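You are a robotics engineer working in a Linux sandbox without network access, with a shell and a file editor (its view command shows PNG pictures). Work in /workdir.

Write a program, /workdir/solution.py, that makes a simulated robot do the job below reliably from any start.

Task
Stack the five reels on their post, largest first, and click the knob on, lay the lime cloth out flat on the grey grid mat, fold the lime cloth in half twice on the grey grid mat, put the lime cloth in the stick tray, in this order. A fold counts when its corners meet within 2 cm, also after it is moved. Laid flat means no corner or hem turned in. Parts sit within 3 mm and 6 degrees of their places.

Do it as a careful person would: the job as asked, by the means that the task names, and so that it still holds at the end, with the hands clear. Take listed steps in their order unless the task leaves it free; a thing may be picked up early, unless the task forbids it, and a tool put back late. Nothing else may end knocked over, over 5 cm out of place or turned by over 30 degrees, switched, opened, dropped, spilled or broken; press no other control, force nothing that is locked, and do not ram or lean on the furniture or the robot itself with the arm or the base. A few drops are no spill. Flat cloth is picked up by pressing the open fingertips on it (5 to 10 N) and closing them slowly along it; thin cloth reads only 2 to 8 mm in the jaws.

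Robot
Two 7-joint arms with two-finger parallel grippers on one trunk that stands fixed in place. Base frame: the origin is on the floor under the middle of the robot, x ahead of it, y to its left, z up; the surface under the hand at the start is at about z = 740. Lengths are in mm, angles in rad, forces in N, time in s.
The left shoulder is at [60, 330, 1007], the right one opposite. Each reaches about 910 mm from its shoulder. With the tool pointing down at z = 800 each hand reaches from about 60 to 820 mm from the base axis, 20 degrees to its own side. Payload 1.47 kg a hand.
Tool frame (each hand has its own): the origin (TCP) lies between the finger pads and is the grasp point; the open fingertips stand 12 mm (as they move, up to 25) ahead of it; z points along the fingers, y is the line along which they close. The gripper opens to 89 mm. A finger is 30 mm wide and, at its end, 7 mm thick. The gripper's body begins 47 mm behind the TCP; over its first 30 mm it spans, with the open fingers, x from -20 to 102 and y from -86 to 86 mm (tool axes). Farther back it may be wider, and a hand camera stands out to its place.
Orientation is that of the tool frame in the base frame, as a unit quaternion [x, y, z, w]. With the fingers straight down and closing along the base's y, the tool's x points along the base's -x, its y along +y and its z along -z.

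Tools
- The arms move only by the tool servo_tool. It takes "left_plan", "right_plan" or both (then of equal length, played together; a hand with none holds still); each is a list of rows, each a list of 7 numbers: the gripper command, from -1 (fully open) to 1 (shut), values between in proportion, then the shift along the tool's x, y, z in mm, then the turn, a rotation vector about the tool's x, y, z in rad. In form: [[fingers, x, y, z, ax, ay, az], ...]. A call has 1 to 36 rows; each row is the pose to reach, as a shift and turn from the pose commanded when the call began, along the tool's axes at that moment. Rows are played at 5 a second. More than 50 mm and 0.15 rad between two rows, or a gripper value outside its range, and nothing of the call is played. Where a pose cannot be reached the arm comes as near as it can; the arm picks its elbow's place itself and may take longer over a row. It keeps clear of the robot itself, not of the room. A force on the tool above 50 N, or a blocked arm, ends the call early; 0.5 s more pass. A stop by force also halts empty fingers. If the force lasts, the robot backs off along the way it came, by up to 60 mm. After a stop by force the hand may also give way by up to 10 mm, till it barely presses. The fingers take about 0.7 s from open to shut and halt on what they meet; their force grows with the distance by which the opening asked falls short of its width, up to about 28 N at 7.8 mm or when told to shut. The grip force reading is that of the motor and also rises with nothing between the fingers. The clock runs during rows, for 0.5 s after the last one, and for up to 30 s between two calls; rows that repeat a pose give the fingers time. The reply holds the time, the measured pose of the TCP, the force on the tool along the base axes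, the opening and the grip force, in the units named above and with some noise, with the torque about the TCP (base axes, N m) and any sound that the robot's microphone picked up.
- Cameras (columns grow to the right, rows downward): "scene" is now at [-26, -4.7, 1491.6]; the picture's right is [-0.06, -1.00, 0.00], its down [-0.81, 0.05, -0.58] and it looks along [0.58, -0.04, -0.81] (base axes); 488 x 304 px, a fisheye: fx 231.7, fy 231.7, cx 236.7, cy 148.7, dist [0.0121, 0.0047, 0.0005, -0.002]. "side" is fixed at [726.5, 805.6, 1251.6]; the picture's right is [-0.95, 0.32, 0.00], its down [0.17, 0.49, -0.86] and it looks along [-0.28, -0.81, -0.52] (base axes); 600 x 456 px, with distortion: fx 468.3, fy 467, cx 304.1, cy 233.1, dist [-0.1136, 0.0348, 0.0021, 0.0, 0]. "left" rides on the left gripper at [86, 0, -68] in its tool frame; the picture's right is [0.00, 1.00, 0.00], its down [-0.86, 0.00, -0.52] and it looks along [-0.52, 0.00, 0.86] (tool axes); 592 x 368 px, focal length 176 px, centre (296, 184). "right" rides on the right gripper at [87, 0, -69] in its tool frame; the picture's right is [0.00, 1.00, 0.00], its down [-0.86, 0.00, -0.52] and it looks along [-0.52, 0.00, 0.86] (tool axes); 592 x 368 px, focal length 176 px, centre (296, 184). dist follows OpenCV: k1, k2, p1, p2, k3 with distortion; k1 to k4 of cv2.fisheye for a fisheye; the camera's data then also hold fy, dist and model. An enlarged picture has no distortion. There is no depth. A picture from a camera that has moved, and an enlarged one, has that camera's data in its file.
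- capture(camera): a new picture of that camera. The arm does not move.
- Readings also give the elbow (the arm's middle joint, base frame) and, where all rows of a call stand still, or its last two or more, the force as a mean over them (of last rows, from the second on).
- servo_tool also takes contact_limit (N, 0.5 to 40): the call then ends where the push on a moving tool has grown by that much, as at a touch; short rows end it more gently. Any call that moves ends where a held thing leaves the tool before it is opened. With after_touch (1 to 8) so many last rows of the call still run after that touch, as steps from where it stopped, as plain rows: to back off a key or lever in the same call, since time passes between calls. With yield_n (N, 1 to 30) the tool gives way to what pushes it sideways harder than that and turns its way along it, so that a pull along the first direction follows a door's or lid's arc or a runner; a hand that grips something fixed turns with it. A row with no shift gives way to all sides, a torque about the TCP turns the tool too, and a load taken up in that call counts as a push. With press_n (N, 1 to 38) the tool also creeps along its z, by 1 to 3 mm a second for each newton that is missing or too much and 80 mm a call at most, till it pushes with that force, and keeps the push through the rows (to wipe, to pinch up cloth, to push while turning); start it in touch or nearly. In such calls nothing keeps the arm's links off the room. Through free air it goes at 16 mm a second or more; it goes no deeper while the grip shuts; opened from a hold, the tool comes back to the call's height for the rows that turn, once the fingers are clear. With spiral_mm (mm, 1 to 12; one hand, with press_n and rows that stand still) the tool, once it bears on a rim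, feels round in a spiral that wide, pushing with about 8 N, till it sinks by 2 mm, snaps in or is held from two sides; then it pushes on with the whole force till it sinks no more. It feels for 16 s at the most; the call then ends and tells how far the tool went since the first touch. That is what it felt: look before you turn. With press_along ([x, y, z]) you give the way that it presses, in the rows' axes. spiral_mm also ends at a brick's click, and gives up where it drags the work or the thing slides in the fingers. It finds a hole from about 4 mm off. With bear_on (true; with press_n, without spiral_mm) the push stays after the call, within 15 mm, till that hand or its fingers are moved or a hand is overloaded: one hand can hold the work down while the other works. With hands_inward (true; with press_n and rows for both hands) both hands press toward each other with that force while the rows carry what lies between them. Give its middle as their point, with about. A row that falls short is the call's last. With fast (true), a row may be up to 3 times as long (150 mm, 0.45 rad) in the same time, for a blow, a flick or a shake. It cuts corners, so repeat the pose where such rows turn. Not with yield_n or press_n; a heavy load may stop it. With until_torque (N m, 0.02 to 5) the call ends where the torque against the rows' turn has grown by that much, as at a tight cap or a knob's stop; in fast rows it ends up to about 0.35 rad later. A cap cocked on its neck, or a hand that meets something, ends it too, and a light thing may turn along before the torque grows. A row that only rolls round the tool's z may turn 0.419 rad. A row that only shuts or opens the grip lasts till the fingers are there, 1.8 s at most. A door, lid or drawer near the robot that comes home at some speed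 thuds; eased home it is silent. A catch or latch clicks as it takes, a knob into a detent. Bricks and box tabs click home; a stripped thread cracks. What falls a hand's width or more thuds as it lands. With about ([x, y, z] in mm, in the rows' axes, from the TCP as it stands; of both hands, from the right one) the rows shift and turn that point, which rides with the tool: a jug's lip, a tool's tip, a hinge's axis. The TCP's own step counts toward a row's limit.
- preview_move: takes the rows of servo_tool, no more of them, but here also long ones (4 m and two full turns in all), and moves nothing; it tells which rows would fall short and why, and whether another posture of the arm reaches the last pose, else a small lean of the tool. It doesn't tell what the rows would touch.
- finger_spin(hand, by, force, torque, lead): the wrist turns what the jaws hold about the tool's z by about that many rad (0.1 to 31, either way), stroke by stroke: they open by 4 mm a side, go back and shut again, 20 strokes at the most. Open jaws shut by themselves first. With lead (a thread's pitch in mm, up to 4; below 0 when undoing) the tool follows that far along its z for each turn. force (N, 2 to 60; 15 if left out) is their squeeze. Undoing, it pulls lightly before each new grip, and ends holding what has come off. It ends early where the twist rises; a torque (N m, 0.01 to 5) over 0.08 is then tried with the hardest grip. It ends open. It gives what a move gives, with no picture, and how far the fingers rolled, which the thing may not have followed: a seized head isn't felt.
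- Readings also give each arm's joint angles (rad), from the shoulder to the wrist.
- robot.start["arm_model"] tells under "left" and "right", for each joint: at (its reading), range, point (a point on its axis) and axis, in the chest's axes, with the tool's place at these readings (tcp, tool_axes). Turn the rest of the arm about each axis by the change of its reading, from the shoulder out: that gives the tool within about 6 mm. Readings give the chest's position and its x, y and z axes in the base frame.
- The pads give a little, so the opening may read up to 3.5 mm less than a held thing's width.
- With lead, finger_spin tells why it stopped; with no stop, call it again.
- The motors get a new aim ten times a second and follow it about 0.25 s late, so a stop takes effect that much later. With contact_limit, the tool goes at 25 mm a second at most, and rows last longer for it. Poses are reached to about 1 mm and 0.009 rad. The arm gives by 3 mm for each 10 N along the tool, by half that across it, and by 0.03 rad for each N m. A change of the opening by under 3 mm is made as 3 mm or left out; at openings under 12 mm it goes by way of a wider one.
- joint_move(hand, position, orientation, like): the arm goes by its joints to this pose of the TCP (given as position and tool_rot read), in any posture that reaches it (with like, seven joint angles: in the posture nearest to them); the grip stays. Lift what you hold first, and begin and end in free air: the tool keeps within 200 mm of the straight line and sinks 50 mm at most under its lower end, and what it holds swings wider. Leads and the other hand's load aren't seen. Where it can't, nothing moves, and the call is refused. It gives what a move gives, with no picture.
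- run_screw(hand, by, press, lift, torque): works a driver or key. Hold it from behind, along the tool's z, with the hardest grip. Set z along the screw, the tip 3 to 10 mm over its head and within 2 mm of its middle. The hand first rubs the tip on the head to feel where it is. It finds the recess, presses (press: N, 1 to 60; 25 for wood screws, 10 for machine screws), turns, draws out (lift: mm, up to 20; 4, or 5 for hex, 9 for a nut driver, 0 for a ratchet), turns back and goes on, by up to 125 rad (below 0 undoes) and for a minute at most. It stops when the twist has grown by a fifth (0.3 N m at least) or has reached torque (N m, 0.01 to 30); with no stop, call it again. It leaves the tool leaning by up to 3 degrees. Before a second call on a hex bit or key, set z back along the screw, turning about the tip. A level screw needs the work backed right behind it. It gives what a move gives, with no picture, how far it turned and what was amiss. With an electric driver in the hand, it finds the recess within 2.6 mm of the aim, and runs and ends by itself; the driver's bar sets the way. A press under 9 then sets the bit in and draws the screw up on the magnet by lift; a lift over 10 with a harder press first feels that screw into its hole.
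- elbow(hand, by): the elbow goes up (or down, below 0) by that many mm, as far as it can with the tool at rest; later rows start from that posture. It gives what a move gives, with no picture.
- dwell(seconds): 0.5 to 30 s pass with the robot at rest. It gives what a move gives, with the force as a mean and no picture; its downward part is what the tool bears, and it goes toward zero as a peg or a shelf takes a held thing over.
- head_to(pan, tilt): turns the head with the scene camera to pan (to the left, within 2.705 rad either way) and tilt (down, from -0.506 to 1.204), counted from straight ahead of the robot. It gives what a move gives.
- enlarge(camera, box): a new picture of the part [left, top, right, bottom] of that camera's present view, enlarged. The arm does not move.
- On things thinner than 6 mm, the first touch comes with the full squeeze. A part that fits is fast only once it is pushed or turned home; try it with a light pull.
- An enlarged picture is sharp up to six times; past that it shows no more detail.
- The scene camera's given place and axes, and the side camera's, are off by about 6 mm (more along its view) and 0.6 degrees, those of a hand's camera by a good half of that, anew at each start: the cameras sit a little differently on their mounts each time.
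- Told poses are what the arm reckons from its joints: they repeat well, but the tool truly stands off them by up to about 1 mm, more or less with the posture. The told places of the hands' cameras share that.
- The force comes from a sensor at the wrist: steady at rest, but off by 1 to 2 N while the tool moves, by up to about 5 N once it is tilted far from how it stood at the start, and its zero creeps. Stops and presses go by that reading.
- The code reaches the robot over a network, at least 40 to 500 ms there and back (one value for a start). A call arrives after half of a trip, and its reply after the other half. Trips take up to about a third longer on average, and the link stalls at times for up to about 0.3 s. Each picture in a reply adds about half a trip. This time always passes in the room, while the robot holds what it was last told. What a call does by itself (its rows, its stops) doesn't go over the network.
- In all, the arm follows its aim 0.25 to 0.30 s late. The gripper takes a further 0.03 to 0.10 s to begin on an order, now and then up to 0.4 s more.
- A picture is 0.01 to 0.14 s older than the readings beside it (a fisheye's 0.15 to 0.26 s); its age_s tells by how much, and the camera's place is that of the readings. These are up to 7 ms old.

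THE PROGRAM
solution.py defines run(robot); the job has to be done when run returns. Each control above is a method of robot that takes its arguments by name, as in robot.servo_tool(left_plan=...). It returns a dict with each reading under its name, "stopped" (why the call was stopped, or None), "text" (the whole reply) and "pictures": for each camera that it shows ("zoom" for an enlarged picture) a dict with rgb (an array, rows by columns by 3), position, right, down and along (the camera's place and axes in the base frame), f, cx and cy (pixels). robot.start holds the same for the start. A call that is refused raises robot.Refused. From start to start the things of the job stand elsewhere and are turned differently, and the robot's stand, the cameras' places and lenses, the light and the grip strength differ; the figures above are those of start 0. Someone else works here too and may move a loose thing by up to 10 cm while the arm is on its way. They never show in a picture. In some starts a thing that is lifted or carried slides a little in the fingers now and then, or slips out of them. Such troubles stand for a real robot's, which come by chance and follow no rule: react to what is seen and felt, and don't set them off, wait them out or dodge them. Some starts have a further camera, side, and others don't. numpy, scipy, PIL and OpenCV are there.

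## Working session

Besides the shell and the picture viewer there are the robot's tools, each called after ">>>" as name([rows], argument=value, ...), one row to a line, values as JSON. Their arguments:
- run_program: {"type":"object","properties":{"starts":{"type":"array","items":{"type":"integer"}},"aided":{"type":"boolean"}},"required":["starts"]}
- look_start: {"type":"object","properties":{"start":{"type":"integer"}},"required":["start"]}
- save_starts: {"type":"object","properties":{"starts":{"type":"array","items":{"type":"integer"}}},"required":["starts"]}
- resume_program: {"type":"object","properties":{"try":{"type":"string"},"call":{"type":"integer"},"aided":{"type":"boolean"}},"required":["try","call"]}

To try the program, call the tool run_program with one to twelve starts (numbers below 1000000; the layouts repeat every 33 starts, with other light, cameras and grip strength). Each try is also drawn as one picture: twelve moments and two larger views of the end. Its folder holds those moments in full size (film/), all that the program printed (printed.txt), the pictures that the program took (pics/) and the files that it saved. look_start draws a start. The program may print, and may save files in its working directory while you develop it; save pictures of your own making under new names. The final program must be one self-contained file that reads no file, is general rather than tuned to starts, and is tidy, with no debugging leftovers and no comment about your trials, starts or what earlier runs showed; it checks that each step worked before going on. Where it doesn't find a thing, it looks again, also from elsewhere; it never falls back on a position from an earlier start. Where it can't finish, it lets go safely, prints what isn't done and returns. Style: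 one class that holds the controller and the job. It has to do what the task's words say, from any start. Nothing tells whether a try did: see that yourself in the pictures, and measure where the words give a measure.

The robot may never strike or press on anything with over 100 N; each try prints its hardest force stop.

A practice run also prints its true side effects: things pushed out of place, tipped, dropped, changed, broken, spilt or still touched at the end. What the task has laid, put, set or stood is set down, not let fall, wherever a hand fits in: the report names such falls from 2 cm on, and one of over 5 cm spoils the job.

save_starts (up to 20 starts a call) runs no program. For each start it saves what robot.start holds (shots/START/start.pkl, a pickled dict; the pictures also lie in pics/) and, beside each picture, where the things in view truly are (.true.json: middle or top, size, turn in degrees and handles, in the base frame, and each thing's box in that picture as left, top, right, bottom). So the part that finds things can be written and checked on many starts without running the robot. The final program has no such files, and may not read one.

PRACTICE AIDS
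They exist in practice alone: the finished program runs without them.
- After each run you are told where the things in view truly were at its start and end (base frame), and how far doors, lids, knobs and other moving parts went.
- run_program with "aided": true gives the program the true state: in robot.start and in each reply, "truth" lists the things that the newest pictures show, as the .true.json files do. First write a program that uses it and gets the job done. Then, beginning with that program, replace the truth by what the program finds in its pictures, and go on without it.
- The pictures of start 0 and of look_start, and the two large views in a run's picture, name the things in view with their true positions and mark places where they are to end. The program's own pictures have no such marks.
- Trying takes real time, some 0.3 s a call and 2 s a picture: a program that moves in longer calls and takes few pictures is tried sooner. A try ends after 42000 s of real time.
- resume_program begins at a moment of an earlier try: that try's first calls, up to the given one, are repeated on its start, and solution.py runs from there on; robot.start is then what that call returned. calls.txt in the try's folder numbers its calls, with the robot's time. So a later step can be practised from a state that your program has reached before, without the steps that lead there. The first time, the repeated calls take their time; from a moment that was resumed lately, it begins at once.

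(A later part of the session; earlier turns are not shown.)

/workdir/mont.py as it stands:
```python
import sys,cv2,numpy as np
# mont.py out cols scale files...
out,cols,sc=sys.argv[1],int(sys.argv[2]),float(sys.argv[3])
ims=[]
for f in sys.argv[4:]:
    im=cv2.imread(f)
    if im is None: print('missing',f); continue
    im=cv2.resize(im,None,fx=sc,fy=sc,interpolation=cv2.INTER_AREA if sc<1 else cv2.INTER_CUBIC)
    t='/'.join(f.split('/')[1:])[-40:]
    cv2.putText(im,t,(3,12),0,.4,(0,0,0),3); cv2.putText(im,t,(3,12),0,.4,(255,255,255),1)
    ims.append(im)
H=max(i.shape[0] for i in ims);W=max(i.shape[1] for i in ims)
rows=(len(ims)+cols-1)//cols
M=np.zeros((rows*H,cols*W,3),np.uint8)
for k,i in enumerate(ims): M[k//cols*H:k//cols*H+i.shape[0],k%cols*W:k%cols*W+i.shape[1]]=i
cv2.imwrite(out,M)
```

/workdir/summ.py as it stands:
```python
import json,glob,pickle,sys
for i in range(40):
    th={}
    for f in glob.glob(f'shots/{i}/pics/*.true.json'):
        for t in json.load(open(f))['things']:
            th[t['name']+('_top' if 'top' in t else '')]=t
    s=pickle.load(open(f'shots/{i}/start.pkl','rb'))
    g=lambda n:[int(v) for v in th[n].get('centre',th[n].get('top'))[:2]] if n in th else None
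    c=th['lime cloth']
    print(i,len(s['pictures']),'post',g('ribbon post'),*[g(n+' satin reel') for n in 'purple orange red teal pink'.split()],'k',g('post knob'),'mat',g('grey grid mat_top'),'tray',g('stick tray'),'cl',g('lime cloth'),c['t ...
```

```bash
cd /workdir && cat dev/e23.py dev/e21.py dev/e20.py; ls runs | tail -20; ls runs/038_start3; python3 summ.py
```

```text
def cloth_axes(C):
    ex = unit(at(C[3] + C[2] - C[0] - C[1], 0)); return ex, np.cross(Z, ex), heading(ex)
def lay(j, d, hem, H, lean, stroke, tag, zs=9):
    """d: lay direction; hem: where along d (from the pinch) the hems end"""
    ey = np.cross(Z, d); P = {h: j.tip(h) for h in HANDS}; R = {h: j.axes(h) for h in HANDS}
    def way(*pts, step=12): j.move({h: [(at(P[h] + d * s, MAT + z), turn(ey, rad(t)) @ R[h]) for s, z, t in pts] for h in HANDS}, step)
    way((0, 60, 0), (0, H - 10, lean / 2), (0, H + 25, lean), (hem - 55, H + 22, lean))
    if tag == 'f2': j.st('up'); C = j.C(); print('up', ((C - at(C.mean(0), 0) - MAT * Z)).round().astype(int).tolist()); j.side((j.tip('left') + j.tip('right')) / 2 - Z * 70, 330, tag + 'up')
    way((hem - 35, H + 8, lean), (hem + 25, H - 15, lean), (hem + 65, H - 50, lean), (hem + H - 15, 28, lean), (hem + H + 15, zs, lean))
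    j.grip(dict.fromkeys(HANDS, 18))
    j.move({h: [(j.tip(h) + d * stroke, j.axes(h)), (j.tip(h) + d * stroke - j.axes(h)[:, 2] * 50, j.axes(h))] for h in HANDS}, 15)
def over(j, hand, c, tag, r=190, az=None):
    az = heading(c - SHOULDER[hand]) if az is None else az; R = frame(az, rad(30)); j.use(hand); j.grip({hand: OPEN})
    j.fly(hand, at(c, MAT + 170) - along(az) * 30, R); j.keep(tag, hand, j.look(hand, at(c, MAT), r))
def fold1(j, stroke):
    mat = j.mat; C = j.C(); ex, ey, a = cloth_axes(C)
    j.drag('right', j.within_reach('right', at(C.mean(0), MAT), frame(0)), [(mat + vec(-15, 15, 0), -a)])
    over(j, 'right', mat + vec(-15, 15, 0), 'squared', az=0)
    C = j.C(fresh=0); ex, ey, a = cloth_axes(C)
    P = {'left': (C[0] + C[3]) / 2 - ey * 28, 'right': (C[1] + C[2]) / 2 + ey * 24 - ex * 2}
    hem = mat[0] - 140 - C.mean(0)[0]
    for pitch in range(0, 40, 2):
        Rl = frame(a - np.pi / 2, rad(pitch)); Rs = turn(ey, rad(15)) @ Rl
        if stretch('left', at(P['left'] + ex * (hem + 165), MAT + 9) - Rs[:, 2] * 24, Rs) < ARM_REACH - 2: break
    j.pinch({'right': (P['right'], frame(a - np.pi / 2)), 'left': (P['left'], Rl)}, 40, 7, 4)
    lay(j, ex, hem, 136, 15, stroke, 'f1', 8)
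    C = j.C(); ey = unit(at(C[0] + C[3] - C[1] - C[2], 0)); ex = np.cross(ey, Z); a = heading(ex); c = C.mean(0) + ex * 72
    print('F1 pitch', pitch, 'TOP LONGER L %.0f R %.0f' % ((C[3] - C[0]) @ ex, (C[2] - C[1]) @ ex), 'lateral %.0f %.0f' % ((C[0] - C[3]) @ ey, (C[1] - C[2]) @ ey))
    goal = vec(mat[0] - 15, min(mat[1] + 85, -20), 0)
    j.drag('right', c, [(mat, 0), (mat, np.pi / 2 - a), (goal, np.pi / 2 - a)], 2)
    over(j, 'right', goal, 'turned', az=np.pi / 2)
def fold2(j, mode, tube, bias, stroke, W2=50):
    C = j.C(); ex = unit(at(C[1] + C[2] - C[0] - C[3], 0)); ey = np.cross(Z, ex); a = heading(ex)
    print('pre', ((C - C.mean(0)) @ np.c_[ex, ey]).round().astype(int).tolist())
    hem = (C[2] + C[3]) / 2 - ey * 6
    R = {'left': frame(a + np.pi / 2, rad(-10)), 'right': frame(a - np.pi / 2, rad(-10 if mode == 'A' else 3))}
    P = {'right': hem + ey * (15 if mode == 'A' else -7), 'left': C.mean(0) + ey * tube + ex * bias}
    j.pinch({h: (P[h], R[h]) for h in ('right', 'left')}, W2, 8, 6, 2); j.st('shut')
    j.keep('shut2', 'right', j.look('right', j.tip('right'), 50))
    lay(j, -ex, -25, 161 - W2 / 2, 30, stroke, 'f2', 10)
    C = j.C(); over(j, 'right', C.mean(0) - ex * 75 + ey * 75, 'pack', 130, 0); C = j.C(fresh=0)
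    print('REL', ((C - C.mean(0)) @ np.c_[ex, ey]).round().astype(int).tolist(), 'GAP %.0f' % max(norm(p - q) for p in C for q in C), round(time.time() - j.t0))
def run(robot):
    j = Dev(robot); j.aided_scene(); par = PAR[j.layout()]; print('layout', j.layout(), par)
    fold1(j, par[0]); fold2(j, *par[1:])
PAR = {3: (0, 'A', 128, 0, 0), 7: (12, 'B', 128, 0, 0), 8: (12, 'A', 112, 0, 20), 12: (20, 'B', 112, 0, 20), 24: (12, 'B', 142, 0, 0), 0: (20, 'A', 142, 0, 20)}
import pickle, time
np.set_printoptions(precision=1, suppress=True, linewidth=200)
class Dev(Job):
    T = {}; shots = []
    def call(self, name, **k):
        r = super().call(name, **k)
        for t in r.get('truth', []): self.T[t['name'] + ('_top' if 'top' in t else '')] = t
        if r.get('stopped'): print('  stop:', name, r['stopped'][:80])
        if 'out of reach' in r['text']: print('  SHORT', name)
        return r
    def keep(self, tag, cam, pic):
        self.shots.append(dict(tag=tag, cam=cam, pic=pic, T=dict(self.T), tcp=self.tcp(cam) if cam in HANDS else None, tool=self.axes(cam) if cam in HANDS else None))
    def plan_grasp(self, part):
        cyl = self.obstacles(part); best = []
        for hand in HANDS:
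            for tilt in rad([30, 38, 46]):
                for az in rad(np.arange(-180, 180, 15)):
                    R = frame(az, tilt); tip = self.grasp_tip(part['place'], az, tilt)
                    s = stretch(hand, tip - R[:, 2] * 22, R)
                    if s > ARM_REACH - 3: continue
                    c = min(self.clearance(tip + Z * dz, R, 2 * part['radius'] + 16, cyl) for dz in (0, 50))
                    off = abs(wrap(az - heading(tip - SHOULDER[hand])))
                    best.append((min(c, 12) * 3 - off * 6 - (tilt - rad(30)) * 30 - max(s - 520, 0) * .04, hand, az, tilt, c))
        for _, hand, az, tilt, c in sorted(best, reverse=True):
            if self.posture(hand, self.grasp_tip(part['place'], az, tilt), frame(az, tilt)) is not None: return hand, az, tilt, c
    def grasp_tip(self, place, az, tilt):
        return at(place, TABLE + 3.5) - along(az) * 7 + frame(az, tilt)[:, 0] * 15
    def plan_place(self, hand, tilt):
        out = heading(self.post - SHOULDER[hand]); cyl = self.obstacles(self.post)
        for d in rad([0, 20, -20, 40, -40, 60, -60, 80, -80, 100, -100]):
            R = frame(out + d, tilt)
            if all(self.posture(hand, at(self.post, z) - along(out + d) * back, R) is not None for z, back in ((765, 0), (TRAVEL, 60))) and self.clearance(at(self.post, 765), R, 70, cyl) > 5: return out + d
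def run(robot):
    j = Dev(robot); t0 = time.time()
    for t in robot.start['truth']: j.T[t['name'] + ('_top' if 'top' in t else '')] = t
    j.note_hand_cameras(); j.park(*HANDS); j.turn_head(-.15, .9)
    j.keep('head', 'scene', j.head_view)
    for x in (420, 790):
        for y in (-520, -130, 260): j.keep('survey', 'scene', j.look('scene', vec(x, y, 750), 260))
    T = j.T
    j.post = vec(*T['ribbon post']['centre']); j.mat = vec(*T['grey grid mat_top']['top']); j.tray = (vec(*T['stick tray']['centre']), rad(T['stick tray']['yaw']))
    names = [c + ' satin reel' for c in ('purple', 'orange', 'red', 'teal', 'pink')] + ['post knob']
    j.parts = [dict(name=n, place=vec(*T[n]['centre']), radius=T[n]['size'][0] / 2, height=T[n]['size'][2]) for n in names]
    for hand in HANDS:
        j.use(hand); out = heading(j.post - SHOULDER[hand]); j.grip({hand: 0})
        first = True
        for z, d, dx in ((880, -80, 0), (880, 0, 0), (880, 80, 0), (990, 80, 0), (990, -80, 0), (900, 0, -90)):
            R = frame(out + rad(d)); p = j.within_reach(hand, at(j.post, z) + along(out) * dx, R)
            j.fly(hand, p, R) if first else j.go(hand, p, R)
            first = False
            j.keep('cal', hand, j.look(hand, at(j.post, BASE_TOP), 65))
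    print('cal done', round(time.time() - t0), j.state['clock'])
    for part in list(j.parts):
        hand, az, tilt, c = j.plan_grasp(part); R = frame(az, tilt); top = TABLE + part['height']; knob = part['height'] == 20
        j.use(hand); j.grip({hand: 2 * part['radius'] + 16})
        j.fly(hand, j.grasp_tip(part['place'], az, tilt) + Z * 50, R)
        j.keep('part ' + part['name'], hand, j.look(hand, at(part['place'], top), 55))
        moved = vec(*T[part['name']]['centre']) - part['place']
        if norm(moved) > 3: print('MOVED', moved); part['place'] += moved; j.go(hand, j.grasp_tip(part['place'], az, tilt) + Z * 50, R)
        j.go(hand, j.grasp_tip(part['place'], az, tilt), R, step=15, contact_limit=6)
        j.grip({hand: 0}); w = j.width(hand)
        held = (at(part['place'], top) - j.tcp(hand)) @ j.axes(hand)
        j.parts.remove(part)
        pa = j.plan_place(hand, tilt); R = frame(pa, tilt)
        def tip_for(p): return p - R @ held + R[:, 2] * finger_length(0)
        j.fly(hand, tip_for(at(j.post, ROD_TOP + part['height'] + 25)) - along(pa) * 60, R)
        j.keep('held ' + part['name'], hand, j.look(hand, j.tcp(hand) + j.axes(hand) @ held, 40))
        e = vec(*T[part['name']]['centre']) + Z * part['height'] / 2 - j.tcp(hand) - j.axes(hand) @ held
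        j.keep('post', hand, j.look(hand, at(j.post, BASE_TOP), 65))
        j.post = vec(*T['ribbon post']['centre'])
        j.move({hand: [(tip_for(at(j.post, ROD_TOP + part['height'] + 15)), R), (tip_for(at(j.post, ROD_TOP + part['height'] + 5)), R)]})
        seat = BASE_TOP + j.stacked * REEL_HEIGHT + part['height']
        j.go(hand, tip_for(at(j.post, seat - 3)), R, step=5, contact_limit=6)
        z = (j.tcp(hand) + j.axes(hand) @ held)[2]
        print(part['name'][:6], hand, np.degrees([az, tilt, pa]), 'clear %.0f' % c, 'w', w, j.width(hand), 'err', e, 'top-seat %.1f' % (z - seat), j.state[hand + '_ft_force'], np.array(j.state[hand + '_joint angles']))
        if knob:
            for f in (15, 25):
                j.grip({hand: 0}, 8, press_n=f, press_along=(-Z @ j.axes(hand)).tolist())
                print(f, (j.tcp(hand) + j.axes(hand) @ held)[2], j.width(hand), [l for l in j.state['text'].split('\n') if 'sound' in l or 'click' in l], [k for k in j.state if not k.startswith(('left', 'right'))])
        j.grip({hand: 2 * part['radius'] + 16})
        j.go(hand, j.tip(hand) - along(pa) * 30 + Z * 12); j.rise(hand); j.stacked += 1
    j.park(*HANDS)
    j.keep('done', 'scene', j.look('scene', at(j.post, 800), 110))
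    print([(T[n]['centre'], T[n]['tilt']) for n in names], round(time.time() - t0))
    pickle.dump(j.shots, open('shots.pkl', 'wb'))
def run(robot):
    b = B(robot); t0 = time.time(); h = 'left'
    C = gaps(b); tray = A(765, 238, 744); mat = A(685, -105, 742)
    c = A(*b.T['lime cloth']['centre'])
    slide(b, h, c, -np.pi / 2 + rad(2), [(A(700, -15, 0), 0)], zs=755, f=3)
    C = gaps(b, 'turned'); c = A(*b.T['lime cloth']['centre']); print(c)
    b.look(h, c, 260, 'turned')
    E = P3(c, 742) + A(0, 76, 0)
    R = rot(A(1, 0, 0), rad(-ROLL)) @ frame(0, rad(4))
    W = D + OUT
    pinch2(b, {h: (E + A(0, OUT - W / 2, 0), R)}, W, f=7, zs=750)
    b.look(h, b.p(h) - Z * 15, 160, 'shut')
    P = b.p(h) + b.R(h)[:, 2] * tip(0)
    def way(*pts): tips(b, {h: [(A(x, y, z), rot(A(1, 0, 0), rad(-t)) @ frame(0, rad(8))) for x, y, z, t in pts]})
    way((P[0], P[1] + 10, 780, 15), (P[0] + 10, P[1] + 40, 742 + H, 30)); b.st(h, 'up')
    b.look('side', [720, 80, 780], 350, 'up'); gaps(b)
    way((tray[0] - 8, tray[1] - 60, 742 + H, 30), (tray[0] - 8, tray[1], 742 + H * .7, 30))
    b.look('side', [750, 170, 780], 350, 'mid'); gaps(b)
    way((tray[0] - 8, tray[1] + 40, 775, 30), (tray[0] - 8, tray[1] + 68, 760, 30))
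    b.grip({h: 24}, 1)
    tips(b, {h: [(b.p(h) + b.R(h)[:, 2] * (tip(24) - 80), b.R(h))]}, step=25)
    gaps(b, 'rel')
    b.look('side', tray, 350, 'rel')
    b.look(h, tray, 300, 'rel')
    print(time.time() - t0)
033_start9
034_start12
035_start1
035_start11
035_start21
035_start23
035_start3
035_start5
036_start0
036_start12
036_start24
036_start3
036_start7
036_start8
037_start12
037_start18
037_start3
038_start12
038_start18
038_start3
calls.txt
film
film.png
pics
printed.txt
shots.pkl
solution.py
v01_look.png
v02_look.png
v03_look.png
v04_look.png
v05_look.png
v06_look.png
v07_look.png
v08_look.png
v09_look.png
v10_look.png
v11_look.png
v12_look.png
v13_look.png
v14_look.png
v15_hang.png
v16_look.png
v17_hang.png
v18_look.png
0 4 post [324, 98] [602, -403] [531, 229] [585, -292] [460, 216] [362, -7] k [659, -323] mat [635, -55] tray [735, 290] cl [669, -48] 745.0 1.0
1 4 post [320, 19] [489, -420] [509, 211] [342, -217] [457, 135] [877, -324] k [602, -418] mat [635, -155] tray [695, 172] cl [573, -147] 745.0 1.0
2 4 post [384, -170] [307, -349] [490, 60] [589, -554] [443, 199] [457, -470] k [522, -535] mat [635, -205] tray [724, 145] cl [649, -202] 744.0 1.0
3 4 post [318, 161] [535, -385] [374, -50] [377, -178] [489, 247] [544, -313] k [877, -278] mat [635, -55] tray [666, 278] cl [628, -20] 745.0 1.0
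4 4 post [370, 16] [389, -351] [294, 137] [364, -437] [494, 170] [770, -414] k [595, -442] mat [635, -155] tray [718, 174] cl [602, -122] 745.0 1.0
5 4 post [408, 219] [378, -79] [379, 120] [580, -289] [470, 330] [663, -311] k [464, -327] mat [635, -55] tray [662, 279] cl [646, -69] 745.0 1.0
6 4 post [398, -103] [788, -332] [409, 265] [673, -346] [427, 341] [486, -306] k [426, -321] mat [635, -55] tray [697, 289] cl [629, -31] 744.0 1.0
7 4 post [380, 125] [544, -413] [396, 324] [418, -192] [319, 295] [690, -275] k [479, -295] mat [635, -55] tray [597, 295] cl [647, -50] 745.0 1.0
8 4 post [460, 185] [621, -325] [367, 30] [489, -325] [468, 303] [399, -233] k [751, -301] mat [635, -55] tray [675, 275] cl [650, -61] 745.0 1.0
9 4 post [397, 255] [553, -371] [419, 4] [310, -262] [595, 181] [894, -367] k [711, -328] mat [685, -105] tray [765, 238] cl [724, -100] 745.0 1.0
10 4 post [490, 196] [881, -187] [434, 331] [532, -321] [381, 236] [328, -296] k [612, -310] mat [635, -55] tray [695, 291] cl [673, -8] 762.0 1.0
11 4 post [400, -76] [562, -356] [384, 322] [415, -263] [472, 186] [523, -429] k [574, -419] mat [635, -55] tray [666, 280] cl [633, -75] 745.0 1.0
12 4 post [369, 263] [910, -260] [368, 34] [574, -345] [465, 340] [588, -447] k [501, -344] mat [635, -55] tray [674, 273] cl [661, -49] 745.0 1.0
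13 4 post [399, -134] [419, -249] [417, 132] [515, -453] [464, 47] [789, -433] k [406, -320] mat [685, -155] tray [713, 173] cl [667, -174] 745.0 1.0
14 4 post [432, -61] [720, -356] [491, 296] [445, -195] [407, 168] [396, -300] k [638, -350] mat [685, -55] tray [715, 250] cl [672, -57] 784.0 0.45
15 4 post [496, 49] [361, -335] [366, 72] [579, -579] [358, -22] [446, -433] k [632, -435] mat [635, -205] tray [732, 137] cl [601, -227] 745.0 1.0
16 4 post [441, 197] [856, -390] [402, 66] [355, -183] [544, 325] [520, -343] k [662, -358] mat [685, -105] tray [766, 254] cl [739, -88] 745.0 1.0
17 4 post [361, -120] [393, -262] [491, 93] [664, -471] [390, 224] [461, -257] k [433, -359] mat [685, -205] tray [739, 141] cl [677, -177] 745.0 1.0
18 4 post [446, -254] [573, -582] [359, -8] [705, -574] [565, 114] [472, -477] k [585, -464] mat [685, -255] tray [735, 70] cl [689, -234] 745.0 1.0
19 4 post [381, -161] [400, -346] [400, 155] [386, -506] [487, 138] [623, -517] k [659, -446] mat [635, -205] tray [733, 136] cl [635, -229] 745.0 1.0
20 4 post [435, 60] [653, -374] [523, 171] [356, -84] [445, 289] [861, -256] k [352, -408] mat [635, -105] tray None cl [658, -146] 745.0 1.0
21 4 post [347, 21] [508, -354] [338, 195] [355, -192] [517, 346] [639, -334] k [577, -296] mat [635, -55] tray [736, 294] cl [607, -84] 745.0 1.0
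22 4 post [395, -245] [550, -499] [385, -111] [405, -333] [381, 47] [481, -330] k [720, -520] mat [685, -255] tray [773, 78] cl [691, -236] 745.0 1.0
23 4 post [498, 167] [648, -529] [436, -114] [330, -198] [410, 65] [701, -427] k [373, -319] mat [635, -155] tray [689, 183] cl [638, -185] 745.0 1.0
24 4 post [403, 239] [418, -137] [428, 348] [392, -28] [502, 220] [402, -341] k [612, -297] mat [635, -55] tray None cl [647, -66] 745.0 1.0
25 4 post [421, 17] [843, -373] [486, 150] [452, -397] [374, 204] [459, -284] k [685, -377] mat [685, -105] tray [731, 225] cl [698, -117] 745.0 1.0
26 4 post [398, -158] [882, -304] [383, 9] [321, -265] [494, 87] [550, -495] k [729, -546] mat [635, -205] tray [676, 125] cl [655, -234] 745.0 1.0
27 4 post [396, -38] [541, -501] [464, 53] [727, -457] [432, 162] [394, -276] k [580, -425] mat [635, -205] tray [657, 69] cl [622, -207] 784.0 0.45
28 4 post [381, -201] [841, -571] [320, -40] [899, -433] [495, 13] [768, -547] k [696, -520] mat [635, -255] tray [665, 82] cl [671, -199] 744.0 1.0
29 4 post [392, -116] [568, -551] [402, -4] [398, -257] [495, 47] [496, -475] k [902, -314] mat [635, -205] tray [687, 145] cl [683, -212] 745.0 1.0
30 4 post [320, 111] [639, -431] [483, 193] [316, -353] [500, 93] [910, -239] k [376, -368] mat [635, -155] tray None cl [630, -120] 745.0 1.0
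31 4 post [545, 182] [739, -493] [403, 109] [575, -569] [537, 75] [432, -204] k [442, -432] mat [685, -205] tray None cl [716, -242] 745.0 1.0
32 4 post [347, -137] [556, -634] [523, 72] [402, -248] [391, -22] [353, -329] k [417, -426] mat [635, -255] tray [742, 65] cl [610, -283] 745.0 1.0
33 4 post [324, 98] [602, -403] [531, 229] [585, -292] [460, 216] [362, -7] k [659, -323] mat [635, -55] tray None cl [669, -48] 745.0 1.0
34 4 post [320, 19] [489, -420] [509, 211] [342, -217] [457, 135] [877, -324] k [602, -418] mat [635, -155] tray [695, 172] cl [573, -147] 745.0 1.0
35 4 post [384, -170] [307, -349] [490, 60] [589, -554] [443, 199] [457, -470] k [522, -535] mat [635, -205] tray None cl [649, -202] 744.0 1.0
36 4 post [318, 161] [535, -385] [374, -50] [377, -178] [489, 247] [544, -313] k [877, -278] mat [635, -55] tray [666, 278] cl [628, -20] 745.0 1.0
37 4 post [370, 16] [388, -351] [294, 137] [364, -437] [494, 170] [770, -415] k [595, -443] mat [635, -155] tray [718, 174] cl [602, -122] 745.0 1.0
38 4 post [408, 219] [378, -79] [379, 120] [580, -288] [470, 330] [663, -311] k [464, -327] mat [635, -55] tray [662, 279] cl [646, -68] 745.0 1.0
39 4 post [398, -103] [788, -332] [409, 265] [673, -346] [427, 341] [486, -306] k [426, -321] mat [635, -55] tray [697, 289] cl [629, -31] 744.0 1.0
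```

```bash
cd /workdir && cat runs/038_start*/printed.txt; ls runs/038_start12 runs/038_start18; python3 mont.py pics/m.png 3 0.8 runs/038_start3/v14_look.png runs/038_start3/v15_hang.png runs/038_start3/v16_look.png runs/038_start3/v17_hang.png runs/038_start3/v18_look.png runs/038_start18/v1[5678]*.png
```

```text
raw open 1.0 top 745.0 area 0.981 bends [85, 81, 88, 95] sides [303, 302, 302, 300] err [[-2.8, 4.6], [-6.2, 4.2], [-5.2, 0.8], [-1.0, 5.5]]
left (216, np.float64(0.08222601763735637)) [ 7.1 -2.1 -5.9] [0.04, 0.09, -0.84]
right (523, np.float64(0.12085757752534855)) [2.4 1.3 0.5] [-0.06, -0.11, -0.78]
cal open 1.0 top 745.0 area 0.982 bends [86, 80, 87, 95] sides [303, 302, 302, 300] err [[-0.1, -0.4], [-1.0, 0.8], [-1.1, 1.1], [-0.5, 3.7]]
shut l 6.4/3 r 5.8/4
up l 1.9/28 r 1.9/28
  stop: servo_tool stopped in row 3 (left hand): the force on the tool changed by as much as was as
taut 212 [[-0.3, -1.7, -0.2], [-0.3, 2.0, -0.1]]
hang [[839, 56, 1029], [835, -150, 1032], [863, -201, 827], [858, 97, 824]] gap 328 top 1076.0 0.13
(16, 8, 0) open 0.94 top 763.0 area 0.886 bends [80, 82, 92, -97] sides [288, 229, 290, 302] err [[-1.6, 22.6], [-0.1, 0.3], [-0.3, 1.9], [-1.4, 1.6]]
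shut l 0.0/23 r 1.6/28
(16, 15, 0) open 0.93 top 761.0 area 0.875 bends [-83, -40, 83, 89, 77] sides [287, 224, 282, 302] err [[0.9, 30.4], [-0.9, 4.3], [0.0, 1.1], [-1.0, 1.0]]
212
raw open 1.0 top 745.0 area 1.012 bends [87, 84, 90, 94] sides [303, 302, 303, 302] err [[-1.1, 2.6], [-0.8, -0.7], [3.3, -1.4], [4.2, 4.4]]
left (352, np.float64(0.13017181346905055)) [ 2.7  0.4 -2.5] [-0.24, -0.05, 0.11]
right (318, np.float64(0.1533303290056373)) [-1.5 -0.1  4.8] [-0.07, -0.29, -0.09]
cal open 1.0 top 745.0 area 0.988 bends [86, 85, 90, 95] sides [303, 302, 303, 302] err [[-2.0, 1.0], [-1.8, 0.2], [-1.4, -0.2], [0.1, 1.5]]
shut l 0.0/23 r 2.0/28
(8, 15, 0) open 1.0 top 752.0 area 0.962 bends [82, 84, 90, 99] sides [297, 287, 301, 302] err [[-1.0, -1.6], [-1.1, 0.2], [-1.5, -0.0], [0.1, 2.0]]
shut l 4.7/5 r 4.7/6
up l 2.0/28 r 2.0/28
  stop: servo_tool stopped in row 3 (left hand): the force on the tool changed by as much as was as
taut 211 [[-0.4, -1.9, 0.1], [0.0, 1.9, -0.1]]
  SHORT servo_tool left hand out of reach, approached as far as the arm can: row 10 (row 10: the arm is stretched; shor
hang [[867, -147, 1033], [872, -351, 1038], [906, -390, 823], [859, -96, 832]] gap 328 top 1080.0 0.12
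  SHORT servo_tool left hand out of reach, approached as far as the arm can: row 1 (row 1: the arm is stretched; short 
  SHORT servo_tool left hand out of reach, approached as far as the arm can: row 3 (row 3: the arm is stretched; short 
(8, 5, 0) open 0.38 top 777.0 area 0.341 bends [57, 45, -84, 94, -84, 79] sides [87, 232, 116, 278] err [[0.1, -1.4], [1.1, 1.3], [-9.4, -9.0], [7.3, -3.4]]
167
raw open 1.0 top 745.0 area 0.952 bends [85, 83, 88, 94] sides [303, 302, 303, 301] err [[-3.9, -2.2], [-0.9, 5.2], [-7.3, 5.5], [-7.4, 2.3]]
left (172, np.float64(0.18345964594363542)) [ 4.1  0.5 -3.1] [-0.11, -0.13, 0.03]
right (239, np.float64(0.13056655764135994)) [ 7.1  2.7 -5.3] [-0.27, -0.13, 0.35]
cal open 1.0 top 745.0 area 0.981 bends [87, 83, 87, 94] sides [303, 302, 303, 301] err [[0.1, -0.5], [0.8, 2.2], [-0.4, 1.1], [0.8, 2.1]]
shut l 7.2/7 r 2.0/28
up l 2.0/29 r 2.0/28
  stop: servo_tool stopped in row 3 (right hand): the force on the tool changed by as much as was a
taut 212 [[0.2, -2.4, 0.0], [0.3, 2.3, 0.2]]
hang [[838, 52, 1030], [837, -149, 1036], [895, -210, 833], [887, 89, 823]] gap 333 top 1082.0 0.19
(12, 5, 0) open 0.92 top 764.0 area 0.887 bends [78, 85, 89, 96] sides [285, 267, 285, 302] err [[-0.8, 1.7], [1.0, 1.9], [0.0, 0.4], [1.1, 1.7]]
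shut l 2.0/28 r 2.0/28
up l 2.0/28 r 2.0/28
  stop: servo_tool stopped in row 6 (left hand): the force on the tool changed by as much as was as
taut 213 [[-0.1, -2.0, 0.0], [0.3, 1.9, 0.2]]
hang [[839, 63, 1036], [837, -147, 1035], [866, -189, 817], [876, 111, 834]] gap 335 top 1083.0 0.14
(12, 15, 0) open 0.88 top 771.0 area 0.826 bends [81, 40, 83, -80, 96] sides [236, 272, 278, 287] err [[-1.8, 1.4], [0.3, 1.1], [0.5, 1.7], [28.1, 2.3]]
256
runs/038_start12:
calls.txt
film
film.png
pics
printed.txt
shots.pkl
solution.py
v01_look.png
v02_look.png
v03_look.png
v04_look.png
v05_look.png
v06_look.png
v07_look.png
v08_look.png
v09_look.png
v10_look.png
v11_look.png
v12_look.png
v13_look.png
v14_look.png
v15_hang.png
v16_look.png
v17_look.png

runs/038_start18:
calls.txt
film
film.png
pics
printed.txt
shots.pkl
solution.py
v01_look.png
v02_look.png
v03_look.png
v04_look.png
v05_look.png
v06_look.png
v07_look.png
v08_look.png
v09_look.png
v10_look.png
v11_look.png
v12_look.png
v13_look.png
v14_look.png
v15_look.png
v16_hang.png
v17_look.png
v18_look.png
```

View /workdir/pics/m.png

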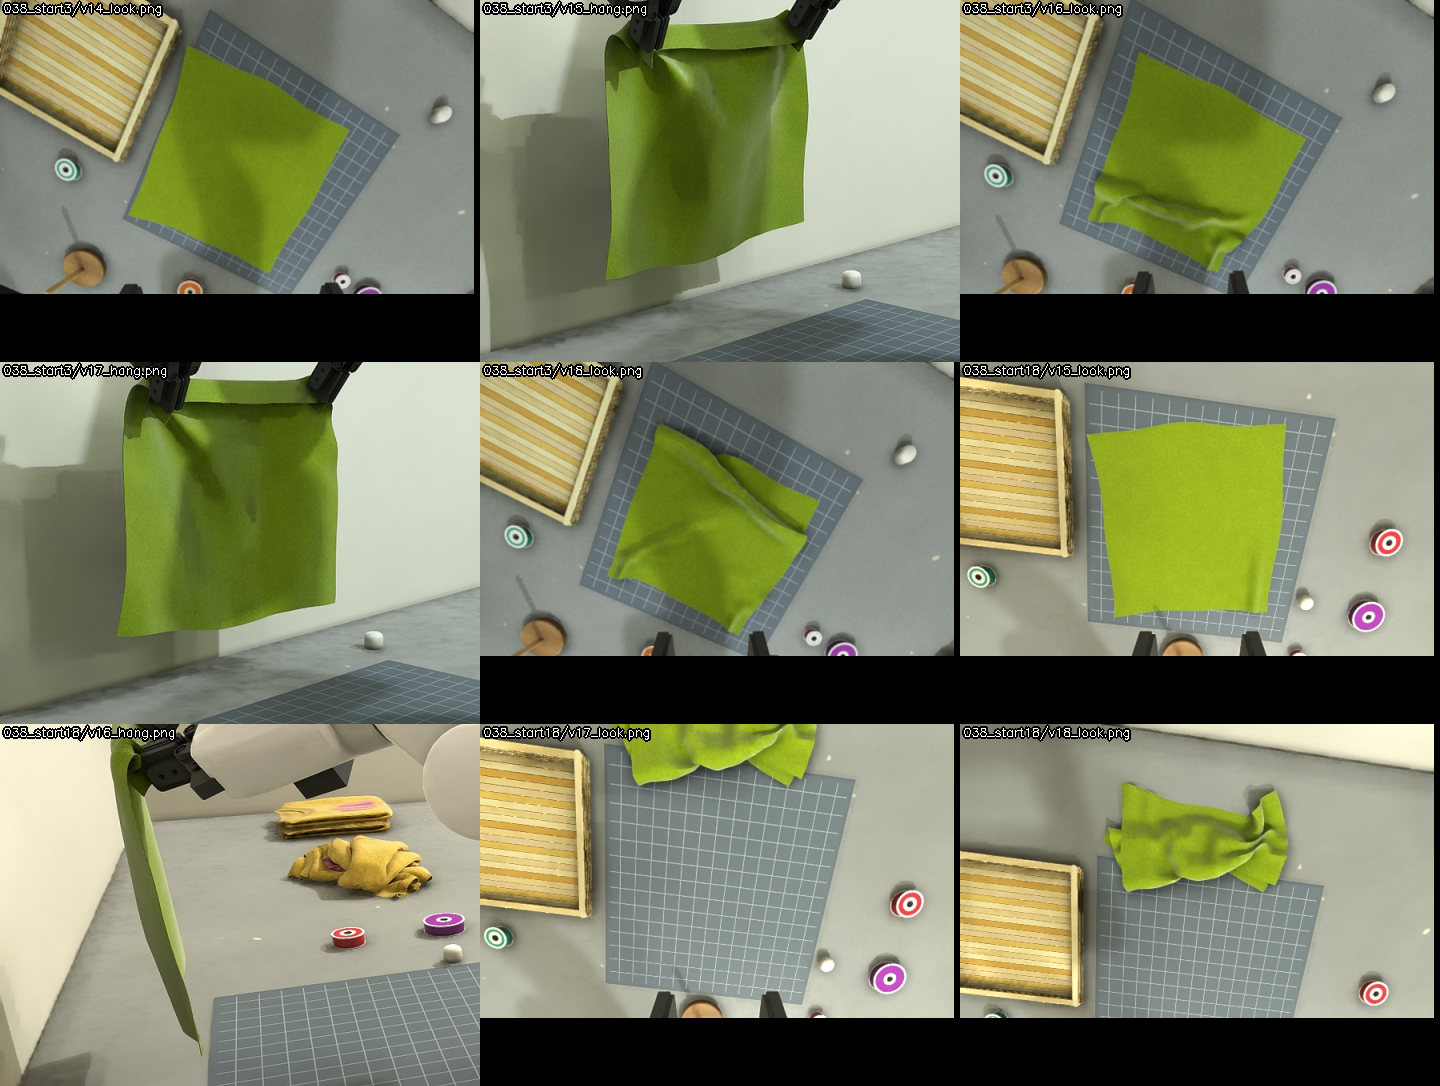

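```bash
cd /workdir && for s in 3 7 8 24 0; do echo == $s; cat runs/036_start$s/printed.txt; done; ls runs/036_start8
```

```text
== 3
layout 3 (0, 'A', 128, 0, 0)
F1 pitch 2 TOP LONGER L 8 R -0 lateral 4 4
pre [[-153, -4], [149, 0], [153, 0], [-149, 4]]
shut l 2.8/27 r 4.4/4
up l 2.8/28 r 4.4/4
up [[-14, -2, 10], [8, -7, 22], [4, 2, 11], [2, 7, 11]]
REL [[-9, -6], [-1, -6], [7, 2], [4, 11]] GAP 21 386
== 7
layout 7 (12, 'B', 128, 0, 0)
F1 pitch 2 TOP LONGER L 7 R -1 lateral 3 3
pre [[-152, -4], [150, 0], [153, 0], [-150, 4]]
shut l 3.0/28 r 1.5/28
up l 3.0/28 r 1.5/28
up [[-15, 15, 1], [5, -14, 36], [5, 1, 19], [5, -2, 16]]
REL [[8, 15], [-12, -16], [2, 0], [1, 0]] GAP 37 388
== 8
layout 8 (12, 'A', 112, 0, 20)
F1 pitch 4 TOP LONGER L 7 R -1 lateral 3 3
pre [[-152, -4], [150, 0], [153, 0], [-150, 4]]
shut l 2.0/28 r 4.5/6
up l 2.0/28 r 2.8/28
up [[-10, -10, 17], [5, 8, 21], [6, 6, 11], [-2, -4, 14]]
REL [[-4, -15], [-5, 7], [2, 6], [7, 2]] GAP 22 409
== 24
Traceback (most recent call last):
  File "solution.py", line 449, in run
    j = Dev(robot); j.aided_scene(); par = PAR[j.layout()]; print('layout', j.layout(), par)
                    ~~~~~~~~~~~~~^^
  File "solution.py", line 392, in aided_scene
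    self.post = vec(*T['ribbon post']['centre']); self.mat = vec(*T['grey grid mat_top']['top']); self.tray = (vec(*T['stick tray']['centre']), rad(T['stick tray']['yaw']))
                                                                                                                    ~^^^^^^^^^^^^^^
KeyError: 'stick tray'
== 0
layout 0 (20, 'A', 142, 0, 20)
  SHORT servo_tool left hand out of reach, approached as far as the arm can: row 6 (row 6: the arm is stretched; short 
F1 pitch 6 TOP LONGER L 7 R 1 lateral 4 3
pre [[-153, -4], [149, -1], [153, 1], [-149, 4]]
shut l 0.0/22 r 3.5/4
up l 0.0/23 r 3.5/3
up [[-6, -8, 26], [4, 10, 32], [0, 3, 19], [0, -5, 24]]
REL [[-6, -6], [3, 12], [5, 2], [-2, -8]] GAP 21 414
calls.txt
film
film.png
pics
printed.txt
shots.pkl
solution.py
v01_squared.png
v02_turned.png
v03_shut2.png
v04_f2up.png
v05_pack.png
```

```bash
cd /workdir && python3 mont.py pics/m.png 3 0.85 runs/036_start{3,8,0}/v02_turned.png runs/036_start{3,8,0}/v04_f2up.png runs/036_start{3,8,0}/v05_pack.png
```

```text
(no output)
```

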